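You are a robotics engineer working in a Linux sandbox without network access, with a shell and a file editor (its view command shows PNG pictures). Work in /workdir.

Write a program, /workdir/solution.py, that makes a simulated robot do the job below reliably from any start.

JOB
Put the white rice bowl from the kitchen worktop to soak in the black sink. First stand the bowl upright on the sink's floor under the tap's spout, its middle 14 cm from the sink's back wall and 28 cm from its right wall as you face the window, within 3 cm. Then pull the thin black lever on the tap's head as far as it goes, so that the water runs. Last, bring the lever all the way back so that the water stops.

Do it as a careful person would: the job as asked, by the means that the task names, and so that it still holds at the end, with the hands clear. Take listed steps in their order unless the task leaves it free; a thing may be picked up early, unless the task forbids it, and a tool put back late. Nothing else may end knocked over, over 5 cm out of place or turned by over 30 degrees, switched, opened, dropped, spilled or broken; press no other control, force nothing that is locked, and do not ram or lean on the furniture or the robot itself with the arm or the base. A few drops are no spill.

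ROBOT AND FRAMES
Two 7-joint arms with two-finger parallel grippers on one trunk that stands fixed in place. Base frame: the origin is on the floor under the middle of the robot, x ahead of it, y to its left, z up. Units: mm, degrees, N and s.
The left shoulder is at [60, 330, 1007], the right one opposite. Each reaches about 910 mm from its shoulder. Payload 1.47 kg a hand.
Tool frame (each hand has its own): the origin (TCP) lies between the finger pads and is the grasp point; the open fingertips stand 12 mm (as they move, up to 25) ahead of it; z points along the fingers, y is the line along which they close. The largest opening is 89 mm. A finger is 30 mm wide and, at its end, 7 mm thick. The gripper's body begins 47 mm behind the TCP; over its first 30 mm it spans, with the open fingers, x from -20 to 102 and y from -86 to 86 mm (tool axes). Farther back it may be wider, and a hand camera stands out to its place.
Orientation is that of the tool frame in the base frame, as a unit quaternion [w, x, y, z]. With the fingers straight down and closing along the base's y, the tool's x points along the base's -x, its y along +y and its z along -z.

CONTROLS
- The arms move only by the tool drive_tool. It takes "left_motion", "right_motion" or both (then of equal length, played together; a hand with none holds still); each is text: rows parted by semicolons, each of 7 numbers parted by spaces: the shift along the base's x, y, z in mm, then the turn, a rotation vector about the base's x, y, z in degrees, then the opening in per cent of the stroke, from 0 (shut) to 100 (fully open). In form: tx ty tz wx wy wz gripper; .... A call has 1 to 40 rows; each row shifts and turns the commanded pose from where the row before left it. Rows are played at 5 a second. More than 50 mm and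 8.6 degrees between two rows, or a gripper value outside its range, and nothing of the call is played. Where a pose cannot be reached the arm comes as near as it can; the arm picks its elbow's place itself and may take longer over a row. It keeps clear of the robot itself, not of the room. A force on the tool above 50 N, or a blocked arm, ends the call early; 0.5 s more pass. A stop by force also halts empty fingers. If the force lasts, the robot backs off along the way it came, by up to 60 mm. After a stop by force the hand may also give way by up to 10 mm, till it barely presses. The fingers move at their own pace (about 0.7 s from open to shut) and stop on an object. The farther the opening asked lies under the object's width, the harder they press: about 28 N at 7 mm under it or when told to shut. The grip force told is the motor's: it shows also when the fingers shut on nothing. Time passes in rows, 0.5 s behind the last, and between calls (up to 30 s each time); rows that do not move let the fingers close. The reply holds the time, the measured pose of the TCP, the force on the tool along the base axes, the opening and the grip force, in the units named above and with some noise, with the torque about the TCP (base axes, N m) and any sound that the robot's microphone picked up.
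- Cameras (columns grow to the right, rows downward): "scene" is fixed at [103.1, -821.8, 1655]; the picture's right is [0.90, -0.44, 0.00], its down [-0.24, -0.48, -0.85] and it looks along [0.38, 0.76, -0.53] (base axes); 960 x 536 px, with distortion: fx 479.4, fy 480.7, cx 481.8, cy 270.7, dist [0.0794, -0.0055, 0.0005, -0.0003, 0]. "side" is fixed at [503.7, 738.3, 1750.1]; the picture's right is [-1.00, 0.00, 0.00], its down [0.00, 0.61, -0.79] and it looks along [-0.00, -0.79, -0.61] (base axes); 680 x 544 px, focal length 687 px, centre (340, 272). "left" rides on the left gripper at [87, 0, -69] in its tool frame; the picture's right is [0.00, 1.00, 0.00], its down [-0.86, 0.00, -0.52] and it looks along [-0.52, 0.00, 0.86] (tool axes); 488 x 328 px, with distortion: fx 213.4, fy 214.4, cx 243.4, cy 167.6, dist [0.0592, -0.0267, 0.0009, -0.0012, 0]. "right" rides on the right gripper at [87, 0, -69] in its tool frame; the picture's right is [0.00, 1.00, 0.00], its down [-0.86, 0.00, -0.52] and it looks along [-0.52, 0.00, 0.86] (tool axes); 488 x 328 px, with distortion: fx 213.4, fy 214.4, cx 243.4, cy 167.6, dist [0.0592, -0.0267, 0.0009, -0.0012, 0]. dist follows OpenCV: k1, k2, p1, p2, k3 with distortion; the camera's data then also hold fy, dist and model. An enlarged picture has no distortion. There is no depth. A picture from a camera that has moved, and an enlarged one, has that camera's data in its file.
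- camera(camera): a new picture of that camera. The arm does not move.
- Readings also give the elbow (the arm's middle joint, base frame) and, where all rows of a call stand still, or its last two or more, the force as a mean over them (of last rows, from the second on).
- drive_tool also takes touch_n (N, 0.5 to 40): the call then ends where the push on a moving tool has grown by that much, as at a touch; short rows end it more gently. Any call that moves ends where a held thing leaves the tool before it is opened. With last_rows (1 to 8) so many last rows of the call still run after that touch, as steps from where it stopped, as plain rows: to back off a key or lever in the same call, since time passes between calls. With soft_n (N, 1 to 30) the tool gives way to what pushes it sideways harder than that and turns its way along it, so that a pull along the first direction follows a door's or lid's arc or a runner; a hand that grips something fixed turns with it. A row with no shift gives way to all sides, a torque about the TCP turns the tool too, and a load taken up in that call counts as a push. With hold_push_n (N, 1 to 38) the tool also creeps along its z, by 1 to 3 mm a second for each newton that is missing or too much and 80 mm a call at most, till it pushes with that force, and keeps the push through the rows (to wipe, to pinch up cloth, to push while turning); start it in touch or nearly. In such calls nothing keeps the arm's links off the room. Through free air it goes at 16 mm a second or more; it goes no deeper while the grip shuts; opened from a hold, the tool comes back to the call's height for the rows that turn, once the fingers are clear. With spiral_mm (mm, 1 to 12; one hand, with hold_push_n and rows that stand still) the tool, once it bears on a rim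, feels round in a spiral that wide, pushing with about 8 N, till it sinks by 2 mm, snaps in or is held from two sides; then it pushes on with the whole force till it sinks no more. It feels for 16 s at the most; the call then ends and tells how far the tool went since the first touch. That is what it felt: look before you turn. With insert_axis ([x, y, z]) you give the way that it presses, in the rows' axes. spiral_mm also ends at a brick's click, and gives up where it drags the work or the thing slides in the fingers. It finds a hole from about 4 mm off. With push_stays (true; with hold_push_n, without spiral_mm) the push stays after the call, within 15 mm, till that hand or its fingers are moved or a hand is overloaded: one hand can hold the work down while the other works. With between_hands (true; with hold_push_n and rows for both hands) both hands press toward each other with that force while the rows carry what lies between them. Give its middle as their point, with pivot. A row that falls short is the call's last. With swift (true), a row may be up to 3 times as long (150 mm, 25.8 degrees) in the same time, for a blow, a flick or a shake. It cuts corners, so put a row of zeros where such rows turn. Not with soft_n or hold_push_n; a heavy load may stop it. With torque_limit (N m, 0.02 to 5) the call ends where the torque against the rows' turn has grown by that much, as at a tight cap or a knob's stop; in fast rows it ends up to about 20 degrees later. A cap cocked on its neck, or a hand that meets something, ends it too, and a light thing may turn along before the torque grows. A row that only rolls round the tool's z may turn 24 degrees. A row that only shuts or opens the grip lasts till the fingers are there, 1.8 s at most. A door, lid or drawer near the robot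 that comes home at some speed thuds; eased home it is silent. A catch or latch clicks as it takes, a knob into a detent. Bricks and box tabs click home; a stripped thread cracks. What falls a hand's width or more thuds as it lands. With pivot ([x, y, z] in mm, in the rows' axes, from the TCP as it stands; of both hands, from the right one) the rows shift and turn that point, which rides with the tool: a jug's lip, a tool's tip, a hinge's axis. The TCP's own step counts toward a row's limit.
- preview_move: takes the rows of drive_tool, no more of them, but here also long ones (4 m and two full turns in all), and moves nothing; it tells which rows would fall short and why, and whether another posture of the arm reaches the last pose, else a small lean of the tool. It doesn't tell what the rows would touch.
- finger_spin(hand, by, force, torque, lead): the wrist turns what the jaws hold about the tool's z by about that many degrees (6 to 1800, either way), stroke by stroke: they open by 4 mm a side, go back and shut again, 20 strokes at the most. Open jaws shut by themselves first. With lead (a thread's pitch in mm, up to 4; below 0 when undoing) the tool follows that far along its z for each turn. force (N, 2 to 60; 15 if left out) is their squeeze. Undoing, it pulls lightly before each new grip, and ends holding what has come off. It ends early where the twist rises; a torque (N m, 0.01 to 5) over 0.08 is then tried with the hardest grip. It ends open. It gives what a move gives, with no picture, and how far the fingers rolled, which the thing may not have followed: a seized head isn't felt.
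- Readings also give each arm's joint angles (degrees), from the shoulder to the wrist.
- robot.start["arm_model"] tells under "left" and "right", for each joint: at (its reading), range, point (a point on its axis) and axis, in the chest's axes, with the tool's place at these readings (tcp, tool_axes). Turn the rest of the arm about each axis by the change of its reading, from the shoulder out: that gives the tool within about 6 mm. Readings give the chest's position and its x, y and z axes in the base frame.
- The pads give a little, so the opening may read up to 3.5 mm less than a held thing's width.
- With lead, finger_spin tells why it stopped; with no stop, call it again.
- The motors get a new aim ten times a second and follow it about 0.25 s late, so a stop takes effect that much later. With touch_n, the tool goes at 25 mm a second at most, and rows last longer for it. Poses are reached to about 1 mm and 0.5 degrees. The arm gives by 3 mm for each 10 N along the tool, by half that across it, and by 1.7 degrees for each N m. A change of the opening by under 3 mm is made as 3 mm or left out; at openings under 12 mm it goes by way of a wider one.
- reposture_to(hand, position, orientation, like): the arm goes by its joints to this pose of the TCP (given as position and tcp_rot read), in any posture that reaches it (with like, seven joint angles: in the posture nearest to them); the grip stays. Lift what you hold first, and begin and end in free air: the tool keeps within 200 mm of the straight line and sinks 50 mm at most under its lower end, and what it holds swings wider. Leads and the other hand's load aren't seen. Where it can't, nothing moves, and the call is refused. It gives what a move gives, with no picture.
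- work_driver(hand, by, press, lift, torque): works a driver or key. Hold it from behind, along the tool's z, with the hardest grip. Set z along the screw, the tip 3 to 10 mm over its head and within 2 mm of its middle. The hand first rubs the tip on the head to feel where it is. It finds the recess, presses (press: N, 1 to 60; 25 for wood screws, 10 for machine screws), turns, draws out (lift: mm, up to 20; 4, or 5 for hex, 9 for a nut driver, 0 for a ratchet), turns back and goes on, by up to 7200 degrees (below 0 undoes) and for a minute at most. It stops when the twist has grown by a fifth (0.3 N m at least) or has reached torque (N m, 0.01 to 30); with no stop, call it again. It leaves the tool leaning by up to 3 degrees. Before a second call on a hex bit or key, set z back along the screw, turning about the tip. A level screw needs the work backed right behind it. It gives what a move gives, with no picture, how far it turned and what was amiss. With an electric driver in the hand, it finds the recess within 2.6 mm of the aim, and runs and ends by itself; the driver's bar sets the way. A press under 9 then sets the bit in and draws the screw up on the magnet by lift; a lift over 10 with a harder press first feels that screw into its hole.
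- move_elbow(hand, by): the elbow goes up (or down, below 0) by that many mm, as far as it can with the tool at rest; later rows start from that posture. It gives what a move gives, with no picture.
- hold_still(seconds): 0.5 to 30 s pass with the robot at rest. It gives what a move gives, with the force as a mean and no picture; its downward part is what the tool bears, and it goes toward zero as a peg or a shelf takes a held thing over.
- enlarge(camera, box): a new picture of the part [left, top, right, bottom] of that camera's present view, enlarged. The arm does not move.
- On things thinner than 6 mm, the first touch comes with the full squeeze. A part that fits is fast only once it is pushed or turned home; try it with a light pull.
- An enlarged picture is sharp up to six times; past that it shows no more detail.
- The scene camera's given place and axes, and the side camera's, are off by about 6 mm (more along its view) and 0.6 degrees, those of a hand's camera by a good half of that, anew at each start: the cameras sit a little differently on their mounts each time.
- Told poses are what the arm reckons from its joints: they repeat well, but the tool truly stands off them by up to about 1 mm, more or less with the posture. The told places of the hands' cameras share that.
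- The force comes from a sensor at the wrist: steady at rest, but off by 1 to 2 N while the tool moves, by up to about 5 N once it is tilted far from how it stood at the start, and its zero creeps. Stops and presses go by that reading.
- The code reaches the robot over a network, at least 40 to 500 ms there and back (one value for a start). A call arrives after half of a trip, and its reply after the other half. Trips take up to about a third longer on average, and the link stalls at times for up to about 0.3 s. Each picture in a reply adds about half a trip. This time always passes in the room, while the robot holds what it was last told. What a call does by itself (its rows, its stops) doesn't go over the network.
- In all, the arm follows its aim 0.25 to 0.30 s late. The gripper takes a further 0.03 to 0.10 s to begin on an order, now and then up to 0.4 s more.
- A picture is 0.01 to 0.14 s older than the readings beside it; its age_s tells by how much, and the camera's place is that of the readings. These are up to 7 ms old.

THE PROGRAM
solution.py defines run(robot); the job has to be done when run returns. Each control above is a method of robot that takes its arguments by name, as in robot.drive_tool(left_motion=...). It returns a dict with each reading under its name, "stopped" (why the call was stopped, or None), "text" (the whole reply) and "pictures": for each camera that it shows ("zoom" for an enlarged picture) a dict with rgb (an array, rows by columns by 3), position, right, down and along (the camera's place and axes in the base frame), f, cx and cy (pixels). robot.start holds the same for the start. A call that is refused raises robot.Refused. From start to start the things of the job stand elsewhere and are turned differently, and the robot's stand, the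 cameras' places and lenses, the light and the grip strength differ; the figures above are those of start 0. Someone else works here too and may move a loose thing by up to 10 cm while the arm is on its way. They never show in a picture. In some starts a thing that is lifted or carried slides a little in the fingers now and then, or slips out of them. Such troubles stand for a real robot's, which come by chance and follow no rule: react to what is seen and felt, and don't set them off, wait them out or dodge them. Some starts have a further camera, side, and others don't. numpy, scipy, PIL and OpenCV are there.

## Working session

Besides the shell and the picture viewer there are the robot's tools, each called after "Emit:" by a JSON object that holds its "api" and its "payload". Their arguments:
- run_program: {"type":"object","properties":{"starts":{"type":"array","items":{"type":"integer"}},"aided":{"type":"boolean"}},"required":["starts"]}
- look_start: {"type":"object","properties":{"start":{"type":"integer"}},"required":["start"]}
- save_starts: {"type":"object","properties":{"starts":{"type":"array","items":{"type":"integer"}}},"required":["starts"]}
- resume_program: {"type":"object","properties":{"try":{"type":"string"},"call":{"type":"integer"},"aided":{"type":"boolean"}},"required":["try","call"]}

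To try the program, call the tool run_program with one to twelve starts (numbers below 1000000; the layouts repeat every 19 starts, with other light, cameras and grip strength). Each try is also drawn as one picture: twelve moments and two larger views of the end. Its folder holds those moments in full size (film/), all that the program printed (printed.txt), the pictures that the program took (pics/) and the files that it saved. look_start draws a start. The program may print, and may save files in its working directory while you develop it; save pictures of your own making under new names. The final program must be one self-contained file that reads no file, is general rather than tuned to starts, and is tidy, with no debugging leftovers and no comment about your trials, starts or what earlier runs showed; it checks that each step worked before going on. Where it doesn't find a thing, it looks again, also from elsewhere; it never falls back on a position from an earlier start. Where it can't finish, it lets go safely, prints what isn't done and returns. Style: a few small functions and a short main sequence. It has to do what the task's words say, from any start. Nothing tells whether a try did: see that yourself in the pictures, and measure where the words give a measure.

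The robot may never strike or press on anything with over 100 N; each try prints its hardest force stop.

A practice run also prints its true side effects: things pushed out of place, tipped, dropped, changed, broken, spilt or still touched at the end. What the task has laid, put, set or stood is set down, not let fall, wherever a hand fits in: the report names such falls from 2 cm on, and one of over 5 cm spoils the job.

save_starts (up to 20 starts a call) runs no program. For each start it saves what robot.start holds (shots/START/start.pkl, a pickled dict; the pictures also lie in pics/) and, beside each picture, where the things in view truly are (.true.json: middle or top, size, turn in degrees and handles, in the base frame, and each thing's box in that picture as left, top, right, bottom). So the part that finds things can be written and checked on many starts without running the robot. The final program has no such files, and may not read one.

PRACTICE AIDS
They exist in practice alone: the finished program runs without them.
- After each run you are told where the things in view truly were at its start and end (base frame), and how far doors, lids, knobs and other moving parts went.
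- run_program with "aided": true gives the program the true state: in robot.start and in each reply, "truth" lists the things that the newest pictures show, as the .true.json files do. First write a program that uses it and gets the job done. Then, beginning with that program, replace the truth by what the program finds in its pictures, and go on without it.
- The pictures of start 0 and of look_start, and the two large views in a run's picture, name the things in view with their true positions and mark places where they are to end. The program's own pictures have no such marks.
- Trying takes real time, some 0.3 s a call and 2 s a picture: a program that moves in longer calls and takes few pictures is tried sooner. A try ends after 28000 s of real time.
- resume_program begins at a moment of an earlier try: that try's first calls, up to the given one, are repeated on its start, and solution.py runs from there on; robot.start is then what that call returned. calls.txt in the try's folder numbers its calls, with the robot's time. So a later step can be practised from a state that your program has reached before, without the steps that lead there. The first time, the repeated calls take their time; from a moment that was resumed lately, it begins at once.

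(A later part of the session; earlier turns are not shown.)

Emit:
{"api": "run_program", "payload": {"starts": [0,1,2,3,5,6,7,8,9,10,11,12], "aided": true}}

```text
start 0: the program ran to its end; ended at 38 s after 23 calls; force stops 0; side effects: none; picture: runs/008_start0/film.png
truly, at the start (base frame, mm): rice bowl middle [416.0, -414.0, 959.0], turned 89.0 degrees; kitchen sink top [595.0, 65.0, 775.0], turned -90.0 degrees; kitchen tap lever middle [685.0, 38.0, 1211.0], turned to -0.0 degrees (shut 0.0, open 40.0)
truly, at the end (base frame, mm): rice bowl middle [652.0, 4.0, 804.0], turned 90.0 degrees; kitchen sink top [595.0, 65.0, 775.0], turned -90.0 degrees; kitchen tap lever middle [685.0, 38.0, 1211.0], turned to -0.0 degrees (shut 0.0, open 40.0); sponge middle [650.0, 130.0, 791.0]; dish soap middle [875.0, -125.0, 998.0], turned -105.0 degrees; side plate middle [500.0, 250.0, 786.0], turned -90.0 degrees; sponge middle [650.0, 250.0, 791.0]; dish soap pump middle [868.0, -123.0, 1081.0], slid to -0.0 (shut 0.0, open 13.0); hand soap middle [875.0, -245.0, 995.0], turned -130.0 degrees; white counter cloth middle [663.0, -406.0, 933.0], its own corners [[519.0, -329.0, 933.0], [527.0, -490.0, 933.0], [802.0, -477.0, 935.0], [795.0, -316.0, 933.0]], 100% lying open; hand soap pump middle [870.0, -241.0, 1076.0], slid to -0.0 (shut 0.0, open 13.0)
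truly, parts that move: kitchen tap lever turns from 0 (shut) to 40 (open) degrees: -0 at the start, -0 to -0 on the way, -0 at the end; induction hob minus button slides from 0 (shut) to 3 (open) mm: -0 at the start, -0 to -0 on the way, -0 at the end; induction hob plus button slides from 0 (shut) to 3 (open) mm: -0 at the start, -0 to -0 on the way, -0 at the end; induction hob power button slides from 0 (shut) to 3 (open) mm: -0 at the start, -0 to -0 on the way, -0 at the end; dish soap pump slides from 0 (shut) to 13 (open) mm: -0 at the start, -0 to -0 on the way, -0 at the end; hand soap pump slides from 0 (shut) to 13 (open) mm: -0 at the start, -0 to -0 on the way, -0 at the end
swing t 4.1 p [ 117.   654.6 1257. ] F [0.1 0.1 0.3] T [-0.  0.  0.] w 88.8 q [-78. -17.  -2.  85.  -0. 112.   0.] lever [-0.0] None []
swing t 7.8 p [ 325.9 -133.8 1287.5] F [0.2 0.  0. ] T [-0.  0.  0.] w 88.8 q [ 32. -12.   4.  74.   1. 118.  -1.] lever [-0.0] None []
move t 9.9 p [ 418.1  -65.5 1349.9] F [-1.3 -0.8 -0.9] T [ 0.1 -0.2  0. ] w 0.0 q [ 34. -27.   1.  99.   1.  63.  -0.] lever [-0.0] None []
SHOT survey ([416.0, -414.0, 959.0], 0)
move t 13.9 p [ 326.  -465.2 1077.5] F [-0.8 -0.4 -0.3] T [ 0.1 -0.1  0. ] w 44.8 q [ -4. -54. -28. 143.  -1.  71.  36.] lever [-0.0] None []
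SHOT pre110 ([416.0, -414.0, 959.0], 0)
move t 15.4 p [ 350.8 -450.6 1023.9] F [-0.6 -0.7 -0.5] T [ 0.1 -0.1  0. ] w 44.8 q [ -2. -51. -29. 151.  -1.  60.  37.] lever [-0.0] None []
SHOT pre50 ([416.0, -414.0, 959.0], 0)
move t 18.4 p [ 370.2 -439.6  981.1] F [-0.8 -0.7 -0.4] T [ 0.1 -0.1  0. ] w 44.8 q [ -0. -47. -30. 156.   0.  50.  36.] lever [-0.0] None []
SHOT at ([416.0, -414.0, 959.0], 0)
jaws t 20.8 p [ 370.2 -440.   982.1] F [ 0.4 -1.5  2.1] T [ 0.2 -0.3 -0.1] w 5.7 q [ -0. -47. -30. 156.   1.  50.  36.] lever [-0.0] None []
move t 22.2 p [ 370.1 -439.5 1006.1] F [-0.9 -0.7 -1.9] T [ 0.1 -0.1  0. ] w 5.7 q [ -0. -47. -28. 152.   1.  55.  37.] lever [-0.0] None []
SHOT lifted ([413.0, -415.0, 982.0], 1)
move t 26.1 p [ 579.1 -170.7 1007.8] F [-0.5 -0.7 -1.7] T [ 0.1 -0.   0. ] w 5.7 q [ 19.  -4.  -3. 125.  11.  34.  68.] lever [-0.0] None []
SHOT over ([622.0, -145.0, 983.0], 1)
move t 28.9 p [608.4 -21.3 844.9] F [-0.7 -0.9 -1.6] T [ 0.1 -0.1  0. ] w 5.7 q [ 31.  26.  -1. 116.   3.  12.  88.] lever [-0.0] None []
SHOT low ([651.0, 4.0, 821.0], 1)
move t 32.4 p [608.1 -21.6 827. ] F [-0.5 -0.4 -1.2] T [ 0.1 -0.1  0. ] w 5.7 q [ 31.  28.  -2. 116.   3.   9.  88.] lever [-0.0] stopped in row 12 (right hand): the force on the tool changed by as mu []
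jaws t 34.3 p [608.2 -21.5 827.1] F [-0.4 -0.6 -0.3] T [ 0.1 -0.1  0. ] w 34.8 q [ 32.  28.  -2. 116.   3.  10.  88.] lever [-0.0] None []
move t 35.9 p [587.9 -32.5 872.2] F [-0.5 -0.6 -0.6] T [ 0.1 -0.1  0. ] w 34.8 q [ 33.  19.  -3. 120.   2.  14.  89.] lever [-0.0] None []
move t 37.2 p [564.9 -45.3 925.3] F [-0.6 -0.6 -0.3] T [ 0.1 -0.1  0. ] w 34.8 q [ 33.   9.  -4. 124.   2.  20.  89.] lever [-0.0] None []
SHOT placed ([652.0, 4.0, 804.0], 0)
SHOT end ([652.0, 4.0, 804.0], 0)

start 1: the program ran to its end; ended at 38 s after 23 calls; force stops 0; side effects: none; picture: runs/008_start1/film.png
truly, at the start (base frame, mm): rice bowl middle [397.0, -494.0, 959.0], turned 91.0 degrees; kitchen sink top [645.0, 15.0, 775.0], turned -90.0 degrees; kitchen tap lever middle [735.0, -12.0, 1211.0], turned to -0.0 degrees (shut 0.0, open 40.0)
truly, at the end (base frame, mm): rice bowl middle [703.0, -47.0, 804.0], turned 91.0 degrees; kitchen sink top [645.0, 15.0, 775.0], turned -90.0 degrees; kitchen tap lever middle [735.0, -12.0, 1211.0], turned to -0.0 degrees (shut 0.0, open 40.0); sponge middle [700.0, 80.0, 791.0]; side plate middle [550.0, 200.0, 786.0], turned -90.0 degrees; sponge middle [700.0, 200.0, 791.0]; dish soap middle [925.0, -175.0, 998.0], turned -105.0 degrees; dish soap pump middle [918.0, -173.0, 1081.0], slid to -0.0 (shut 0.0, open 13.0); hand soap middle [925.0, -295.0, 995.0], turned -130.0 degrees; white counter cloth middle [713.0, -456.0, 933.0], its own corners [[569.0, -379.0, 933.0], [577.0, -540.0, 933.0], [852.0, -527.0, 935.0], [845.0, -366.0, 933.0]], 100% lying open; hand soap pump middle [920.0, -291.0, 1076.0], slid to -0.0 (shut 0.0, open 13.0)
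truly, parts that move: kitchen tap lever turns from 0 (shut) to 40 (open) degrees: -0 at the start, -0 to -0 on the way, -0 at the end; induction hob minus button slides from 0 (shut) to 3 (open) mm: -0 at the start, -0 to -0 on the way, -0 at the end; induction hob plus button slides from 0 (shut) to 3 (open) mm: -0 at the start, -0 to -0 on the way, -0 at the end; induction hob power button slides from 0 (shut) to 3 (open) mm: -0 at the start, -0 to -0 on the way, -0 at the end; dish soap pump slides from 0 (shut) to 13 (open) mm: -0 at the start, -0 to -0 on the way, -0 at the end; hand soap pump slides from 0 (shut) to 13 (open) mm: -0 at the start, -0 to -0 on the way, -0 at the end
swing t 3.9 p [ 116.9  655.2 1257.1] F [ 0.  -0.1  0.1] T [0. 0. 0.] w 88.9 q [-77. -17.  -2.  84.  -1. 112.   1.] lever [-0.0] None []
swing t 7.5 p [ 344.6 -162.4 1287.1] F [0.1 0.1 0.1] T [-0.  0.  0.] w 88.9 q [ 28. -12.   2.  74.   0. 118.  -0.] lever [-0.0] None []
move t 9.8 p [ 455.   -96.8 1349.6] F [0.1 0.1 0. ] T [ 0.  0. -0.] w 0.0 q [ 30. -25.   0.  98.   0.  62.  -0.] lever [-0.0] None []
SHOT survey ([397.0, -494.0, 959.0], 0)
move t 13.4 p [ 302.1 -535.1 1077.8] F [ 0.1  0.1 -0.3] T [-0.  0. -0.] w 44.8 q [ -8. -51. -35. 138.  -3.  72.  32.] lever [-0.0] None []
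SHOT pre110 ([397.0, -494.0, 959.0], 0)
move t 14.7 p [ 327.9 -524.1 1025. ] F [-0.3  0.1  0. ] T [-0. -0. -0.] w 44.8 q [ -7. -47. -36. 146.  -3.  62.  31.] lever [-0.0] None []
SHOT pre50 ([397.0, -494.0, 959.0], 0)
move t 17.7 p [ 349.3 -515.8  980.2] F [-0.1  0.1  0. ] T [-0. -0. -0.] w 44.8 q [ -4. -44. -38. 152.  -3.  51.  31.] lever [-0.0] None []
SHOT at ([397.0, -494.0, 959.0], 0)
jaws t 20.0 p [ 349.3 -515.8  981.2] F [0.5 0.  2.7] T [ 0. -0. -0.] w 2.8 q [ -4. -44. -38. 152.  -3.  51.  31.] lever [-0.0] None []
move t 21.3 p [ 348.1 -515.  1006.8] F [-0.1  0.1 -1.5] T [-0.  0. -0.] w 2.8 q [ -4. -45. -36. 148.  -2.  56.  32.] lever [-0.0] None []
SHOT lifted ([393.0, -495.0, 984.0], 1)
move t 25.5 p [ 627.5 -215.7 1007.7] F [ 0.1  0.  -1.5] T [-0.   0.1  0. ] w 2.8 q [ 18.   3.  -8. 117.  12.  35.  67.] lever [-0.0] None []
SHOT over ([672.0, -195.0, 985.0], 1)
move t 29.0 p [656.1 -66.9 845.4] F [ 0.   0.  -1.4] T [-0.   0.1  0. ] w 2.8 q [ 30.  29.  -6. 110.   8.  14.  84.] lever [-0.0] None []
SHOT low ([702.0, -46.0, 819.0], 0)
move t 32.0 p [657.  -67.4 830.2] F [0.2 0.1 0.5] T [-0.  0. -0.] w 2.8 q [ 29.  31.  -5. 110.   8.  12.  84.] lever [-0.0] stopped in row 11 (right hand): the force on the tool changed by as mu []
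jaws t 34.7 p [655.9 -66.4 830.3] F [ 0.2 -0.1  0. ] T [0.  0.1 0. ] w 34.6 q [ 29.  31.  -5. 110.   8.  12.  84.] lever [-0.0] None []
move t 36.2 p [635.3 -75.9 874.1] F [ 0.   0.2 -0.4] T [-0. -0. -0.] w 34.6 q [ 31.  22.  -7. 115.   8.  16.  85.] lever [-0.0] None []
move t 37.4 p [609.6 -86.1 928.8] F [-0.2  0.2  0. ] T [-0. -0. -0.] w 34.6 q [ 33.  12.  -9. 119.   4.  22.  87.] lever [-0.0] None []
SHOT placed ([703.0, -47.0, 804.0], 0)
SHOT end ([703.0, -47.0, 804.0], 0)

start 2: the program ran to its end; ended at 47 s after 28 calls; force stops 0; side effects: none; picture: runs/008_start2/film.png
truly, at the start (base frame, mm): rice bowl middle [471.0, -215.0, 959.0], turned 91.0 degrees; kitchen sink top [645.0, 215.0, 775.0], turned -90.0 degrees; kitchen tap lever middle [735.0, 188.0, 1211.0], turned to -0.0 degrees (shut 0.0, open 40.0); induction hob minus button middle [450.0, -455.0, 936.0], slid to -0.0 (shut 0.0, open 3.0); induction hob plus button middle [450.0, -575.0, 936.0], slid to -0.0 (shut 0.0, open 3.0); induction hob power button middle [450.0, -640.0, 936.0], slid to -0.0 (shut 0.0, open 3.0)
truly, at the end (base frame, mm): rice bowl middle [702.0, 157.0, 804.0], turned 93.0 degrees; kitchen sink top [645.0, 215.0, 775.0], turned -90.0 degrees; kitchen tap lever middle [735.0, 188.0, 1211.0], turned to -0.0 degrees (shut 0.0, open 40.0); sponge middle [700.0, 280.0, 791.0]; side plate middle [550.0, 400.0, 786.0], turned -90.0 degrees; sponge middle [700.0, 400.0, 791.0]; dish soap middle [925.0, 25.0, 998.0], turned -105.0 degrees; dish soap pump middle [918.0, 27.0, 1081.0], slid to -0.0 (shut 0.0, open 13.0); hand soap middle [925.0, -95.0, 995.0], turned -130.0 degrees; hand soap pump middle [920.0, -91.0, 1076.0], slid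 to -0.0 (shut 0.0, open 13.0)
truly, parts that move: kitchen tap lever turns from 0 (shut) to 40 (open) degrees: -0 at the start, -0 to -0 on the way, -0 at the end; induction hob minus button slides from 0 (shut) to 3 (open) mm: -0 at the start, -0 to -0 on the way, -0 at the end; induction hob plus button slides from 0 (shut) to 3 (open) mm: -0 at the start, -0 to -0 on the way, -0 at the end; induction hob power button slides from 0 (shut) to 3 (open) mm: -0 at the start, -0 to -0 on the way, -0 at the end; dish soap pump slides from 0 (shut) to 13 (open) mm: -0 at the start, -0 to -0 on the way, -0 at the end; hand soap pump slides from 0 (shut) to 13 (open) mm: -0 at the start, -0 to -0 on the way, -0 at the end
[ 12. -38.   0. 106.  -1.  67.   0.] lever [-0.0] None []
SHOT survey ([471.0, -215.0, 959.0], 0)
move t 14.3 p [ 372.1 -188.7 1078.3] F [ 0.6 -0.4  0.1] T [ 0.1  0.1 -0. ] w 44.4 q [ 35.  13.  35.  92. -32.  64. -25.] lever [-0.0] None []
SHOT pre110 ([471.0, -215.0, 959.0], 0)
move t 16.1 p [ 398.3 -194.8 1024.9] F [ 0.2 -0.1  0.1] T [ 0.  0. -0.] w 44.4 q [ 35.  18.  33.  95. -36.  57. -23.] lever [-0.0] None []
SHOT pre50 ([432.0, -275.0, 959.0], 0)
move t 17.9 p [ 371.7 -187.6 1077.1] F [ 0.8 -0.1 -0.1] T [ 0.   0.1 -0. ] w 44.4 q [ 35.  13.  35.  92. -32.  63. -26.] lever [-0.0] None []
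move t 19.2 p [ 333.  -248.1 1078.5] F [ 0.5 -0.2  0.5] T [ 0.1  0.1 -0. ] w 44.4 q [ 45.  23.  36.  79. -39.  72. -19.] lever [-0.0] None []
SHOT pre110 ([432.0, -275.0, 959.0], 0)
move t 21.0 p [ 359.3 -255.8 1024.9] F [ 0.1 -0.1  0. ] T [ 0.  0. -0.] w 44.4 q [ 44.  27.  34.  82. -42.  66. -17.] lever [-0.0] None []
SHOT pre50 ([432.0, -275.0, 959.0], 0)
move t 24.5 p [ 380.7 -261.2  979.3] F [ 0.5 -0.2  0. ] T [ 0.   0.1 -0. ] w 44.4 q [ 44.  31.  32.  83. -44.  60. -16.] lever [-0.0] None []
SHOT at ([432.0, -275.0, 959.0], 0)
jaws t 27.3 p [ 381.5 -261.3  980.8] F [ 0.6 -0.4  2.6] T [ 0.  -0.1 -0. ] w 5.5 q [ 44.  31.  32.  83. -45.  60. -16.] lever [-0.0] None []
move t 29.0 p [ 380.  -260.7 1006.5] F [ 0.5 -0.1 -1.2] T [ 0.1  0.1 -0. ] w 5.5 q [ 44.  30.  32.  80. -42.  64. -18.] lever [-0.0] None []
SHOT lifted ([428.0, -273.0, 983.0], 2)
move t 33.4 p [ 624.9   18.  1007.9] F [ 0.4 -0.5 -0.8] T [0.1 0.1 0. ] w 5.2 q [  6.  17.  28. 100. -23.  41. -60.] lever [-0.0] None []
SHOT over ([673.0, 9.0, 979.0], 6)
move t 36.8 p [653.3 168.9 845.2] F [ 0.3 -0.2 -1.2] T [ 0.1  0.1 -0. ] w 5.2 q [ -7.  26.  21. 118. -31.  13. -66.] lever [-0.0] None []
SHOT low ([702.0, 159.0, 817.0], 6)
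move t 40.6 p [653.8 169.4 827.7] F [0.1 0.1 0. ] T [ 0.1  0.1 -0. ] w 4.9 q [ -6.  28.  19. 117. -33.  11. -65.] lever [-0.0] stopped in row 12 (left hand): the force on the tool changed by as muc []
jaws t 42.5 p [653.8 169.5 827.6] F [ 0.6 -0.1  0. ] T [ 0.1  0.1 -0. ] w 34.8 q [ -6.  28.  19. 117. -33.  11. -65.] lever [-0.0] None []
move t 44.2 p [631.6 175.1 872.3] F [ 0.6  0.1 -0.1] T [ 0.   0.1 -0. ] w 34.8 q [-13.  19.  27. 123. -26.  14. -71.] lever [-0.0] None []
move t 46.2 p [606.  182.9 925.3] F [ 0.4 -0.2 -0.2] T [ 0.1  0.  -0. ] w 34.8 q [-22.   8.  36. 127. -12.  19. -82.] lever [-0.0] None []
SHOT placed ([702.0, 157.0, 804.0], 0)
SHOT end ([702.0, 157.0, 804.0], 0)

start 3: the program ran to its end; ended at 36 s after 23 calls; force stops 0; side effects: none; picture: runs/008_start3/film.png
truly, at the start (base frame, mm): rice bowl middle [421.0, -246.0, 959.0], turned -180.0 degrees; kitchen sink top [645.0, 215.0, 775.0], turned -90.0 degrees; kitchen tap lever middle [735.0, 188.0, 1211.0], turned to -0.0 degrees (shut 0.0, open 40.0); induction hob minus button middle [450.0, -455.0, 936.0], slid to -0.0 (shut 0.0, open 3.0); induction hob plus button middle [450.0, -575.0, 936.0], slid to -0.0 (shut 0.0, open 3.0); induction hob power button middle [450.0, -640.0, 936.0], slid to -0.0 (shut 0.0, open 3.0)
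truly, at the end (base frame, mm): rice bowl middle [700.0, 156.0, 804.0], turned -179.0 degrees; kitchen sink top [645.0, 215.0, 775.0], turned -90.0 degrees; kitchen tap lever middle [735.0, 188.0, 1211.0], turned to -0.0 degrees (shut 0.0, open 40.0); sponge middle [700.0, 280.0, 791.0]; side plate middle [550.0, 400.0, 786.0], turned -90.0 degrees; sponge middle [700.0, 400.0, 791.0]; dish soap middle [925.0, 25.0, 998.0], turned -105.0 degrees; dish soap pump middle [918.0, 27.0, 1081.0], slid to -0.0 (shut 0.0, open 13.0); hand soap middle [925.0, -95.0, 995.0], turned -130.0 degrees; hand soap pump middle [920.0, -91.0, 1076.0], slid to -0.0 (shut 0.0, open 13.0)
truly, parts that move: kitchen tap lever turns from 0 (shut) to 40 (open) degrees: -0 at the start, -0 to -0 on the way, -0 at the end; induction hob minus button slides from 0 (shut) to 3 (open) mm: -0 at the start, -0 to -0 on the way, -0 at the end; induction hob plus button slides from 0 (shut) to 3 (open) mm: -0 at the start, -0 to -0 on the way, -0 at the end; induction hob power button slides from 0 (shut) to 3 (open) mm: -0 at the start, -0 to -0 on the way, -0 at the end; dish soap pump slides from 0 (shut) to 13 (open) mm: -0 at the start, -0 to -0 on the way, -0 at the end; hand soap pump slides from 0 (shut) to 13 (open) mm: -0 at the start, -0 to -0 on the way, -0 at the end
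swing t 3.9 p [ 117.3 -655.1 1257.2] F [ 0.2 -0.1  0.1] T [0. 0. 0.] w 88.7 q [-77. -17.  -2.  84.  -0. 112.   1.] lever [-0.0] None []
swing t 7.5 p [ 384.1  266.6 1287.4] F [-0.1  0.1  0.3] T [-0. -0.  0.] w 88.7 q [ 15. -12.  -3.  74.  -1. 118.   1.] lever [-0.0] None []
move t 9.5 p [ 428.6  257.  1349.4] F [-0.5  0.1  1.5] T [0.  0.1 0. ] w 0.0 q [ 11. -38.   0. 106.   0.  67.  -0.] lever [-0.0] None []
SHOT survey ([421.0, -246.0, 959.0], 0)
move t 13.8 p [ 322.5 -218.6 1078.8] F [0.  0.4 1.1] T [-0.   0.1 -0. ] w 44.7 q [ 36.  17.  43.  88. -37.  69. -18.] lever [-0.0] None []
SHOT pre110 ([421.0, -246.0, 959.0], 0)
move t 15.1 p [ 348.4 -225.9 1023.6] F [0.2 0.3 1. ] T [-0.   0.1 -0. ] w 44.7 q [ 36.  22.  41.  91. -42.  63. -16.] lever [-0.0] None []
SHOT pre50 ([421.0, -246.0, 959.0], 0)
move t 18.6 p [ 370.1 -232.5  979.6] F [-0.2  0.3  1.2] T [-0.  0. -0.] w 44.7 q [ 36.  26.  38.  93. -46.  58. -13.] lever [-0.0] None []
SHOT at ([421.0, -246.0, 959.0], 0)
jaws t 20.7 p [ 370.2 -232.8  981. ] F [0.5 0.4 3.7] T [-0.1 -0.1 -0.1] w 5.5 q [ 36.  26.  38.  93. -46.  58. -13.] lever [-0.0] None []
move t 21.9 p [ 369.2 -232.2 1006. ] F [ 0.1  0.2 -0.2] T [ 0.   0.1 -0. ] w 5.5 q [ 37.  25.  39.  89. -43.  62. -16.] lever [-0.0] None []
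SHOT lifted ([416.0, -244.0, 982.0], 1)
move t 25.7 p [ 624.6   18.9 1007.5] F [-0.7  0.4 -0.5] T [-0.  0. -0.] w 5.5 q [  2.  18.  32. 100. -25.  41. -59.] lever [-0.0] None []
SHOT over ([671.0, 6.0, 984.0], 1)
move t 28.4 p [653.8 169.2 844.2] F [-0.4  0.6 -0.2] T [-0.   0.1 -0. ] w 5.5 q [ -9.  26.  23. 117. -32.  13. -66.] lever [-0.0] None []
SHOT low ([700.0, 157.0, 821.0], 1)
move t 31.4 p [653.9 168.8 827. ] F [-0.5  0.   0.9] T [-0.   0.1 -0. ] w 5.5 q [ -7.  28.  20. 117. -34.  11. -64.] lever [-0.0] stopped in row 12 (left hand): the force on the tool changed by as muc []
jaws t 33.0 p [654.  168.8 827.1] F [0.  0.1 1.3] T [ 0.   0.1 -0. ] w 34.8 q [ -7.  28.  20. 117. -34.  11. -64.] lever [-0.0] None []
move t 34.5 p [632.2 175.2 870.9] F [0.  0.5 1. ] T [-0.1  0.1 -0. ] w 34.8 q [-14.  20.  28. 122. -28.  14. -70.] lever [-0.0] None []
move t 35.6 p [605.5 181.7 925.5] F [-0.2  0.4  1.5] T [-0.   0.1 -0. ] w 34.8 q [-24.   8.  38. 127. -12.  19. -81.] lever [-0.0] None []
SHOT placed ([700.0, 156.0, 804.0], 0)
SHOT end ([700.0, 156.0, 804.0], 0)

start 5: the program ran to its end; ended at 42 s after 23 calls; force stops 0; side effects: none; picture: runs/008_start5/film.png
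truly, at the start (base frame, mm): rice bowl middle [456.0, -255.0, 959.0], turned 180.0 degrees; kitchen sink top [645.0, 215.0, 775.0], turned -90.0 degrees; kitchen tap lever middle [735.0, 187.0, 1211.0], turned to -0.0 degrees (shut 0.0, open 40.0)
truly, at the end (base frame, mm): rice bowl middle [701.0, 155.0, 804.0], turned -180.0 degrees; kitchen sink top [645.0, 215.0, 775.0], turned -90.0 degrees; kitchen tap lever middle [735.0, 187.0, 1211.0], turned to -0.0 degrees (shut 0.0, open 40.0); sponge middle [700.0, 280.0, 791.0]; side plate middle [550.0, 400.0, 786.0], turned -90.0 degrees; sponge middle [700.0, 400.0, 791.0]; dish soap middle [925.0, 25.0, 998.0], turned -105.0 degrees; dish soap pump middle [918.0, 27.0, 1081.0], slid to -0.0 (shut 0.0, open 13.0); hand soap middle [925.0, -95.0, 995.0], turned -130.0 degrees; plastic waste bin right lid middle [684.0, 162.0, 498.0], turned to -0.0 degrees (shut 0.0, open 84.0); hand soap pump middle [920.0, -91.0, 1076.0], slid to -0.0 (shut 0.0, open 13.0)
truly, parts that move: kitchen tap lever turns from 0 (shut) to 40 (open) degrees: -0 at the start, -0 to -0 on the way, -0 at the end; induction hob minus button slides from 0 (shut) to 3 (open) mm: -0 at the start, -0 to -0 on the way, -0 at the end; induction hob plus button slides from 0 (shut) to 3 (open) mm: -0 at the start, -0 to -0 on the way, -0 at the end; induction hob power button slides from 0 (shut) to 3 (open) mm: -0 at the start, -0 to -0 on the way, -0 at the end; dish soap pump slides from 0 (shut) to 13 (open) mm: -0 at the start, -0 to -0 on the way, -0 at the end; hand soap pump slides from 0 (shut) to 13 (open) mm: -0 at the start, -0 to -0 on the way, -0 at the end; plastic waste bin right lid turns from 0 (shut) to 84 (open)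 degrees: -0 at the start, -0 to -0 on the way, -0 at the end
swing t 3.5 p [ 116.7 -654.9 1257.5] F [ 0.1 -0.2 -0.1] T [ 0.  0. -0.] w 88.8 q [-78. -17.  -2.  84.  -0. 112.   1.] lever [-0.0] None []
swing t 7.2 p [ 383.5  266.3 1286.6] F [-0.1  0.1  0.1] T [-0. -0.  0.] w 88.8 q [ 11. -12.  -0.  74.   0. 118.  -0.] lever [-0.0] None []
move t 9.5 p [ 429.   257.8 1349.9] F [ 0.1  0.4 -0.1] T [-0.  0.  0.] w 0.0 q [ 11. -38.  -0. 106.   0.  67.   0.] lever [-0.0] None []
SHOT survey ([456.0, -255.0, 959.0], 0)
move t 14.5 p [ 357.6 -227.7 1080.4] F [-0.1  0.2  0. ] T [-0.  0.  0.] w 44.0 q [ 38.  21.  39.  83. -39.  70. -21.] lever [-0.0] None []
SHOT pre110 ([456.0, -255.0, 959.0], 0)
move t 16.9 p [ 383.7 -236.5 1024.1] F [0. 0. 0.] T [0. 0. 0.] w 44.0 q [ 38.  26.  37.  85. -42.  64. -19.] lever [-0.0] None []
SHOT pre50 ([456.0, -255.0, 959.0], 0)
move t 20.4 p [ 404.7 -241.4  979.3] F [0.  0.2 0.1] T [-0.  0.  0.] w 44.0 q [ 38.  30.  35.  86. -45.  59. -17.] lever [-0.0] None []
SHOT at ([456.0, -255.0, 959.0], 0)
jaws t 23.0 p [ 404.5 -241.7  980.9] F [1.1 0.4 2.8] T [ 0.  -0.2  0. ] w 6.1 q [ 38.  30.  35.  86. -46.  59. -17.] lever [-0.0] None []
move t 24.4 p [ 404.3 -240.9 1006.6] F [-0.1  0.3 -1.3] T [-0.   0.1  0. ] w 6.1 q [ 38.  29.  36.  83. -43.  62. -20.] lever [-0.0] None []
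SHOT lifted ([452.0, -254.0, 983.0], 1)
move t 29.2 p [ 624.3   19.7 1007.6] F [-0.1  0.3 -1.1] T [-0.   0.1  0. ] w 6.1 q [  2.  17.  32. 100. -25.  41. -59.] lever [-0.0] None []
SHOT over ([672.0, 7.0, 984.0], 1)
move t 32.4 p [653.3 168.7 843.7] F [ 0.4  0.3 -1. ] T [-0.   0.1  0. ] w 6.1 q [-10.  26.  24. 117. -34.  14. -64.] lever [-0.0] None []
SHOT low ([701.0, 156.0, 821.0], 1)
move t 36.0 p [653.9 167.7 827.8] F [-0.1  0.3 -1.2] T [-0.  0.  0.] w 6.1 q [ -8.  28.  22. 117. -36.  12. -63.] lever [-0.0] stopped in row 12 (left hand): the force on the tool changed by as muc []
jaws t 38.0 p [654.  167.8 827.8] F [ 0.1  0.3 -0.1] T [-0.  0.  0.] w 34.7 q [ -8.  28.  22. 117. -36.  12. -63.] lever [-0.0] None []
move t 39.8 p [631.8 174.2 872.8] F [0.4 0.  0. ] T [0.  0.1 0. ] w 34.7 q [-16.  20.  30. 122. -29.  16. -69.] lever [-0.0] None []
move t 41.2 p [605.9 182.3 925.7] F [-0.3  0.3  0. ] T [-0. -0.  0.] w 34.7 q [-26.   9.  41. 127. -14.  20. -80.] lever [-0.0] None []
SHOT placed ([701.0, 155.0, 804.0], 0)
SHOT end ([701.0, 155.0, 804.0], 0)

start 6: the program ran to its end; ended at 47 s after 23 calls; force stops 0; side effects: none; picture: runs/008_start6/film.png
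truly, at the start (base frame, mm): rice bowl middle [398.0, -255.0, 959.0], turned 91.0 degrees; kitchen sink top [645.0, 215.0, 775.0], turned -90.0 degrees; kitchen tap lever middle [735.0, 188.0, 1211.0], turned to -0.0 degrees (shut 0.0, open 40.0); induction hob minus button middle [450.0, -455.0, 936.0], slid to -0.0 (shut 0.0, open 3.0); induction hob plus button middle [450.0, -575.0, 936.0], slid to -0.0 (shut 0.0, open 3.0); induction hob power button middle [450.0, -640.0, 936.0], slid to -0.0 (shut 0.0, open 3.0)
truly, at the end (base frame, mm): rice bowl middle [702.0, 156.0, 804.0], turned 94.0 degrees; kitchen sink top [645.0, 215.0, 775.0], turned -90.0 degrees; kitchen tap lever middle [735.0, 188.0, 1211.0], turned to -0.0 degrees (shut 0.0, open 40.0); sponge middle [700.0, 280.0, 791.0]; side plate middle [550.0, 400.0, 786.0], turned -90.0 degrees; sponge middle [700.0, 400.0, 791.0]; dish soap middle [925.0, 25.0, 998.0], turned -105.0 degrees; dish soap pump middle [918.0, 27.0, 1081.0], slid to -0.0 (shut 0.0, open 13.0); hand soap middle [925.0, -95.0, 995.0], turned -130.0 degrees; hand soap pump middle [920.0, -91.0, 1076.0], slid to -0.0 (shut 0.0, open 13.0)
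truly, parts that move: kitchen tap lever turns from 0 (shut) to 40 (open) degrees: -0 at the start, -0 to -0 on the way, -0 at the end; induction hob minus button slides from 0 (shut) to 3 (open) mm: -0 at the start, -0 to -0 on the way, -0 at the end; induction hob plus button slides from 0 (shut) to 3 (open) mm: -0 at the start, -0 to -0 on the way, -0 at the end; induction hob power button slides from 0 (shut) to 3 (open) mm: -0 at the start, -0 to -0 on the way, -0 at the end; dish soap pump slides from 0 (shut) to 13 (open) mm: -0 at the start, -0 to -0 on the way, -0 at the end; hand soap pump slides from 0 (shut) to 13 (open) mm: -0 at the start, -0 to -0 on the way, -0 at the end
swing t 4.1 p [ 116.6 -655.1 1257. ] F [0.2 0.2 0.1] T [-0.  0.  0.] w 88.7 q [-76. -17.  -3.  84.  -1. 112.   1.] lever [-0.0] None []
swing t 8.1 p [ 384.2  266.1 1287.3] F [-0.3  0.   0.1] T [-0. -0.  0.] w 88.7 q [  8. -12.   2.  74.   1. 118.  -0.] lever [-0.0] None []
move t 10.5 p [ 428.6  258.3 1349.3] F [1.8 0.6 0.1] T [-0.1  0.2 -0.1] w 0.0 q [ 11. -38.   0. 106.  -0.  68.  -0.] lever [-0.0] None []
SHOT survey ([398.0, -255.0, 959.0], 0)
move t 15.3 p [ 298.2 -228.2 1079.1] F [0.8 0.4 0.7] T [-0.1  0.1 -0. ] w 44.4 q [ 37.  18.  46.  87. -39.  71. -15.] lever [-0.0] None []
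SHOT pre110 ([398.0, -255.0, 959.0], 0)
move t 17.7 p [ 324.3 -235.1 1023.1] F [1.1 0.5 0.1] T [-0.1  0.1 -0. ] w 44.4 q [ 37.  22.  43.  91. -43.  65. -12.] lever [-0.0] None []
SHOT pre50 ([398.0, -255.0, 959.0], 0)
move t 21.5 p [ 348.5 -240.4  980.6] F [0.8 0.6 0.6] T [-0.1  0.1 -0.1] w 44.4 q [ 37.  27.  41.  92. -47.  61. -11.] lever [-0.0] None []
SHOT at ([398.0, -255.0, 959.0], 0)
jaws t 24.7 p [ 348.3 -241.2  981.4] F [2.6 0.1 2.5] T [-0.  -0.  -0.1] w 4.8 q [ 37.  27.  41.  91. -47.  61. -11.] lever [-0.0] None []
move t 26.4 p [ 346.6 -240.6 1007.1] F [ 0.9  0.5 -0.9] T [-0.1  0.2 -0.1] w 4.8 q [ 37.  26.  42.  89. -45.  63. -13.] lever [-0.0] None []
SHOT lifted ([395.0, -253.0, 983.0], 2)
move t 31.4 p [ 623.1   18.5 1007.1] F [ 0.7  0.4 -0.8] T [-0.   0.2 -0. ] w 4.8 q [ -0.  18.  35. 100. -26.  41. -58.] lever [-0.0] None []
SHOT over ([671.0, 6.0, 984.0], 1)
move t 35.2 p [653.5 168.3 844.3] F [ 0.3 -0.4 -0.9] T [0.1 0.1 0. ] w 4.8 q [-12.  27.  26. 117. -37.  15. -63.] lever [-0.0] None []
SHOT low ([702.0, 156.0, 821.0], 2)
move t 39.3 p [654.1 168.  827. ] F [ 0.9  0.5 -0.5] T [-0.   0.2 -0. ] w 4.4 q [-10.  29.  23. 116. -40.  12. -60.] lever [-0.0] stopped in row 12 (left hand): the force on the tool changed by as muc []
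jaws t 41.6 p [654.1 168.7 827. ] F [1.1 0.5 0.2] T [-0.1  0.1 -0.1] w 34.9 q [-10.  29.  23. 116. -39.  12. -60.] lever [-0.0] None []
move t 43.4 p [631.6 174.7 872.1] F [0.9 0.7 0.3] T [-0.1  0.1 -0.1] w 34.9 q [-18.  20.  32. 122. -32.  15. -66.] lever [-0.0] None []
move t 45.0 p [605.9 182.2 924.2] F [1.  0.7 0.1] T [-0.1  0.1 -0.1] w 34.9 q [-28.   9.  43. 127. -16.  20. -78.] lever [-0.0] None []
SHOT placed ([702.0, 156.0, 804.0], 0)
SHOT end ([702.0, 156.0, 804.0], 0)

start 7: the program ran to its end; ended at 38 s after 23 calls; force stops 0; side effects: none; picture: runs/008_start7/film.png
truly, at the start (base frame, mm): rice bowl middle [438.0, -508.0, 959.0], turned 90.0 degrees; kitchen sink top [645.0, 15.0, 775.0], turned -90.0 degrees; kitchen tap lever middle [735.0, -13.0, 1211.0], turned to -0.0 degrees (shut 0.0, open 40.0)
truly, at the end (base frame, mm): rice bowl middle [703.0, -45.0, 804.0], turned 91.0 degrees; kitchen sink top [645.0, 15.0, 775.0], turned -90.0 degrees; kitchen tap lever middle [735.0, -13.0, 1211.0], turned to -0.0 degrees (shut 0.0, open 40.0); sponge middle [700.0, 80.0, 791.0]; side plate middle [550.0, 200.0, 786.0], turned -90.0 degrees; sponge middle [700.0, 200.0, 791.0]; dish soap middle [925.0, -175.0, 998.0], turned -105.0 degrees; dish soap pump middle [918.0, -173.0, 1081.0], slid to -0.0 (shut 0.0, open 13.0); hand soap middle [925.0, -295.0, 995.0], turned -130.0 degrees; white counter cloth middle [713.0, -456.0, 933.0], its own corners [[569.0, -379.0, 933.0], [577.0, -541.0, 933.0], [852.0, -527.0, 935.0], [845.0, -367.0, 933.0]], 100% lying open; hand soap pump middle [920.0, -291.0, 1076.0], slid to -0.0 (shut 0.0, open 13.0)
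truly, parts that move: kitchen tap lever turns from 0 (shut) to 40 (open) degrees: -0 at the start, -0 to -0 on the way, -0 at the end; induction hob minus button slides from 0 (shut) to 3 (open) mm: -0 at the start, -0 to -0 on the way, -0 at the end; induction hob plus button slides from 0 (shut) to 3 (open) mm: -0 at the start, -0 to -0 on the way, -0 at the end; induction hob power button slides from 0 (shut) to 3 (open) mm: -0 at the start, -0 to -0 on the way, -0 at the end; dish soap pump slides from 0 (shut) to 13 (open) mm: -0 at the start, -0 to -0 on the way, -0 at the end; hand soap pump slides from 0 (shut) to 13 (open) mm: -0 at the start, -0 to -0 on the way, -0 at the end
swing t 3.6 p [ 116.8  654.9 1257. ] F [0.2 0.  0. ] T [0. 0. 0.] w 88.8 q [-77. -17.  -2.  84.  -0. 112.   1.] lever [-0.0] None []
swing t 7.3 p [ 343.7 -161.9 1287.6] F [ 0.3 -0.2  0. ] T [0.  0.1 0. ] w 88.8 q [ 29. -12.   1.  74.   0. 118.  -0.] lever [-0.0] None []
move t 9.4 p [ 456.5  -97.1 1349.4] F [ 0.2 -0.9 -0.4] T [ 0.1 -0.   0.1] w 0.0 q [ 29. -24.   1.  97.   1.  62.  -1.] lever [-0.0] None []
SHOT survey ([438.0, -508.0, 959.0], 0)
move t 13.3 p [ 344.  -550.  1077.7] F [-0.2 -0.3 -0.5] T [ 0.  -0.1  0. ] w 43.9 q [ -5. -42. -36. 134.   0.  67.  30.] lever [-0.0] None []
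SHOT pre110 ([438.0, -508.0, 959.0], 0)
move t 14.7 p [ 368.9 -538.5 1025.2] F [-0.1 -0.1  0.6] T [-0.  0.  0.] w 43.9 q [ -3. -38. -37. 141.   2.  57.  29.] lever [-0.0] None []
SHOT pre50 ([438.0, -508.0, 959.0], 0)
move t 17.9 p [ 389.7 -529.1  979. ] F [ 0.2 -0.4  0. ] T [0.1 0.  0. ] w 43.9 q [  0. -33. -39. 146.   4.  47.  27.] lever [-0.0] None []
SHOT at ([438.0, -508.0, 959.0], 0)
jaws t 20.2 p [ 389.8 -529.1  980.5] F [ 0.5 -0.3  2.4] T [0.1 0.  0. ] w 2.9 q [  0. -34. -39. 146.   4.  47.  26.] lever [-0.0] None []
move t 21.6 p [ 389.3 -529.6 1006.6] F [ 0.2 -0.3 -1.4] T [0.  0.1 0. ] w 2.9 q [  0. -35. -38. 142.   3.  52.  29.] lever [-0.0] None []
SHOT lifted ([434.0, -509.0, 984.0], 1)
move t 25.8 p [ 626.3 -215.5 1008.2] F [ 0.4 -0.4 -1.1] T [0.  0.1 0. ] w 2.9 q [ 18.   2.  -8. 117.  11.  34.  68.] lever [-0.0] None []
SHOT over ([672.0, -195.0, 986.0], 0)
move t 28.7 p [657.1 -66.5 845.6] F [-0.2 -0.4 -1.4] T [0. 0. 0.] w 2.9 q [ 29.  29.  -5. 109.   8.  15.  84.] lever [-0.0] None []
SHOT low ([702.0, -45.0, 823.0], 1)
move t 32.3 p [657.4 -66.2 825.9] F [ 0.5 -0.1  0. ] T [-0. -0.  0.] w 2.9 q [ 29.  32.  -4. 110.   8.  12.  84.] lever [-0.0] stopped in row 13 (right hand): the force on the tool changed by as mu []
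jaws t 34.0 p [657.4 -66.2 825.9] F [ 0.1 -0.3  0. ] T [0. 0. 0.] w 34.8 q [ 29.  32.  -4. 110.   8.  12.  84.] lever [-0.0] None []
move t 35.6 p [635.6 -75.7 869.6] F [ 0.  -0.4  0. ] T [0.1 0.  0. ] w 34.8 q [ 30.  23.  -6. 115.   7.  15.  85.] lever [-0.0] None []
move t 36.9 p [611.9 -86.3 924.2] F [ 0.1 -0.2 -0.1] T [0. 0. 0.] w 34.8 q [ 32.  13.  -8. 119.   4.  21.  87.] lever [-0.0] None []
SHOT placed ([703.0, -45.0, 804.0], 0)
SHOT end ([703.0, -45.0, 804.0], 0)

start 8: the program ran to its end; ended at 36 s after 30 calls; force stops 0; side effects: none; picture: runs/008_start8/film.png
truly, at the start (base frame, mm): rice bowl middle [480.0, -450.0, 959.0], turned -1.0 degrees; kitchen sink top [645.0, 65.0, 775.0], turned -90.0 degrees; kitchen tap lever middle [735.0, 38.0, 1211.0], turned to -0.0 degrees (shut 0.0, open 40.0)
truly, at the end (base frame, mm): rice bowl middle [701.0, 4.0, 804.0], turned -2.0 degrees; kitchen sink top [645.0, 65.0, 775.0], turned -90.0 degrees; kitchen tap lever middle [735.0, 38.0, 1211.0], turned to -0.0 degrees (shut 0.0, open 40.0); sponge middle [700.0, 130.0, 791.0]; dish soap middle [925.0, -125.0, 998.0], turned -105.0 degrees; side plate middle [550.0, 250.0, 786.0], turned -90.0 degrees; sponge middle [700.0, 250.0, 791.0]; dish soap pump middle [918.0, -123.0, 1081.0], slid to -0.0 (shut 0.0, open 13.0); hand soap middle [925.0, -245.0, 995.0], turned -130.0 degrees; white counter cloth middle [713.0, -406.0, 933.0], its own corners [[569.0, -329.0, 933.0], [577.0, -490.0, 933.0], [852.0, -477.0, 935.0], [845.0, -316.0, 933.0]], 100% lying open; hand soap pump middle [920.0, -241.0, 1076.0], slid to -0.0 (shut 0.0, open 13.0)
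truly, parts that move: kitchen tap lever turns from 0 (shut) to 40 (open) degrees: -0 at the start, -0 to -0 on the way, -0 at the end; induction hob minus button slides from 0 (shut) to 3 (open) mm: -0 at the start, -0 to -0 on the way, -0 at the end; induction hob plus button slides from 0 (shut) to 3 (open) mm: -0 at the start, -0 to -0 on the way, -0 at the end; induction hob power button slides from 0 (shut) to 3 (open) mm: -0 at the start, -0 to -0 on the way, -0 at the end; dish soap pump slides from 0 (shut) to 13 (open) mm: -0 at the start, -0 to -0 on the way, -0 at the end; hand soap pump slides from 0 (shut) to 13 (open) mm: -0 at the start, -0 to -0 on the way, -0 at the end
 F [0.1 0.1 0.1] T [-0.  0.  0.] w 44.9 q [  0. -39. -31. 135.   3.  63.  34.] lever [-0.0] None []
SHOT pre110 ([480.0, -450.0, 959.0], 0)
move t 13.5 p [ 412.4 -484.8 1024.3] F [ 0.1 -0.1  0.1] T [0. 0. 0.] w 44.9 q [  2. -35. -32. 141.   5.  54.  32.] lever [-0.0] None []
SHOT pre50 ([485.0, -392.0, 959.0], 0)
move t 14.6 p [ 388.9 -497.2 1077.6] F [0.3 0.1 0. ] T [-0.  0.  0.] w 44.9 q [ -1. -39. -30. 135.   4.  64.  33.] lever [-0.0] None []
move t 15.6 p [ 393.9 -439.3 1077.3] F [ 0.3  0.  -0.3] T [-0.  0.  0.] w 44.9 q [  0. -43. -23. 140.   4.  62.  41.] lever [-0.0] None []
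SHOT pre110 ([487.0, -368.0, 959.0], 0)
move t 16.4 p [ 395.5 -415.8 1078.7] F [0.3 0.1 0. ] T [-0.  0.  0.] w 44.9 q [  0. -44. -20. 141.   5.  61.  44.] lever [-0.0] None []
SHOT pre110 ([487.0, -368.0, 959.0], 0)
move t 17.5 p [ 419.9 -403.  1024.8] F [ 0.1 -0.3  0.3] T [0. 0. 0.] w 44.9 q [  2. -39. -20. 147.   8.  50.  43.] lever [-0.0] None []
SHOT pre50 ([487.0, -368.0, 959.0], 0)
move t 20.4 p [ 440.1 -391.5  979. ] F [-0.2  0.   0.4] T [-0.  0.  0.] w 44.9 q [  5. -33. -21. 152.  10.  40.  41.] lever [-0.0] None []
SHOT at ([487.0, -368.0, 959.0], 0)
jaws t 22.4 p [ 440.3 -392.1  980.3] F [ 1.1 -0.5  2.7] T [ 0.1 -0.1 -0. ] w 6.0 q [  5. -33. -21. 152.  11.  40.  41.] lever [-0.0] None []
move t 23.6 p [ 439.  -392.6 1006.8] F [ 0.2  0.2 -1.3] T [-0.1  0.1  0. ] w 6.0 q [  4. -34. -19. 148.   9.  45.  43.] lever [-0.0] None []
SHOT lifted ([482.0, -369.0, 984.0], 2)
move t 26.7 p [ 629.7 -168.6 1008.4] F [-0.2  0.2 -1.1] T [-0.1  0.   0. ] w 6.0 q [ 16.   5.  -1. 114.  10.  35.  70.] lever [-0.0] None []
SHOT over ([673.0, -145.0, 986.0], 1)
move t 29.1 p [658.2 -19.6 844.7] F [ 0.3  0.1 -0.8] T [-0.1  0.1  0. ] w 6.0 q [ 31.  33.  -3. 104.   4.  16.  87.] lever [-0.0] None []
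SHOT low ([701.0, 3.0, 822.0], 1)
move t 32.0 p [658.4 -19.4 826.4] F [-0.1  0.1 -0.4] T [0. 0. 0.] w 6.0 q [ 30.  35.  -2. 104.   5.  14.  86.] lever [-0.0] stopped in row 11 (right hand): the force on the tool changed by as mu []
jaws t 33.8 p [658.4 -19.4 826.3] F [ 0.  -0.2  0. ] T [0. 0. 0.] w 34.7 q [ 30.  35.  -2. 104.   5.  14.  86.] lever [-0.0] None []
move t 35.1 p [637.5 -29.9 870.6] F [ 0.1  0.2 -0.5] T [-0. -0.  0.] w 34.7 q [ 31.  26.  -3. 110.   5.  17.  86.] lever [-0.0] None []
move t 36.3 p [614.3 -43.6 925. ] F [0.2 0.1 0.2] T [-0.  0.  0.] w 34.7 q [ 32.  16.  -4. 114.   4.  22.  87.] lever [-0.0] None []
SHOT placed ([701.0, 4.0, 804.0], 0)
SHOT end ([701.0, 4.0, 804.0], 0)

start 9: the program ran to its end; ended at 36 s after 23 calls; force stops 0; side effects: none; picture: runs/008_start9/film.png
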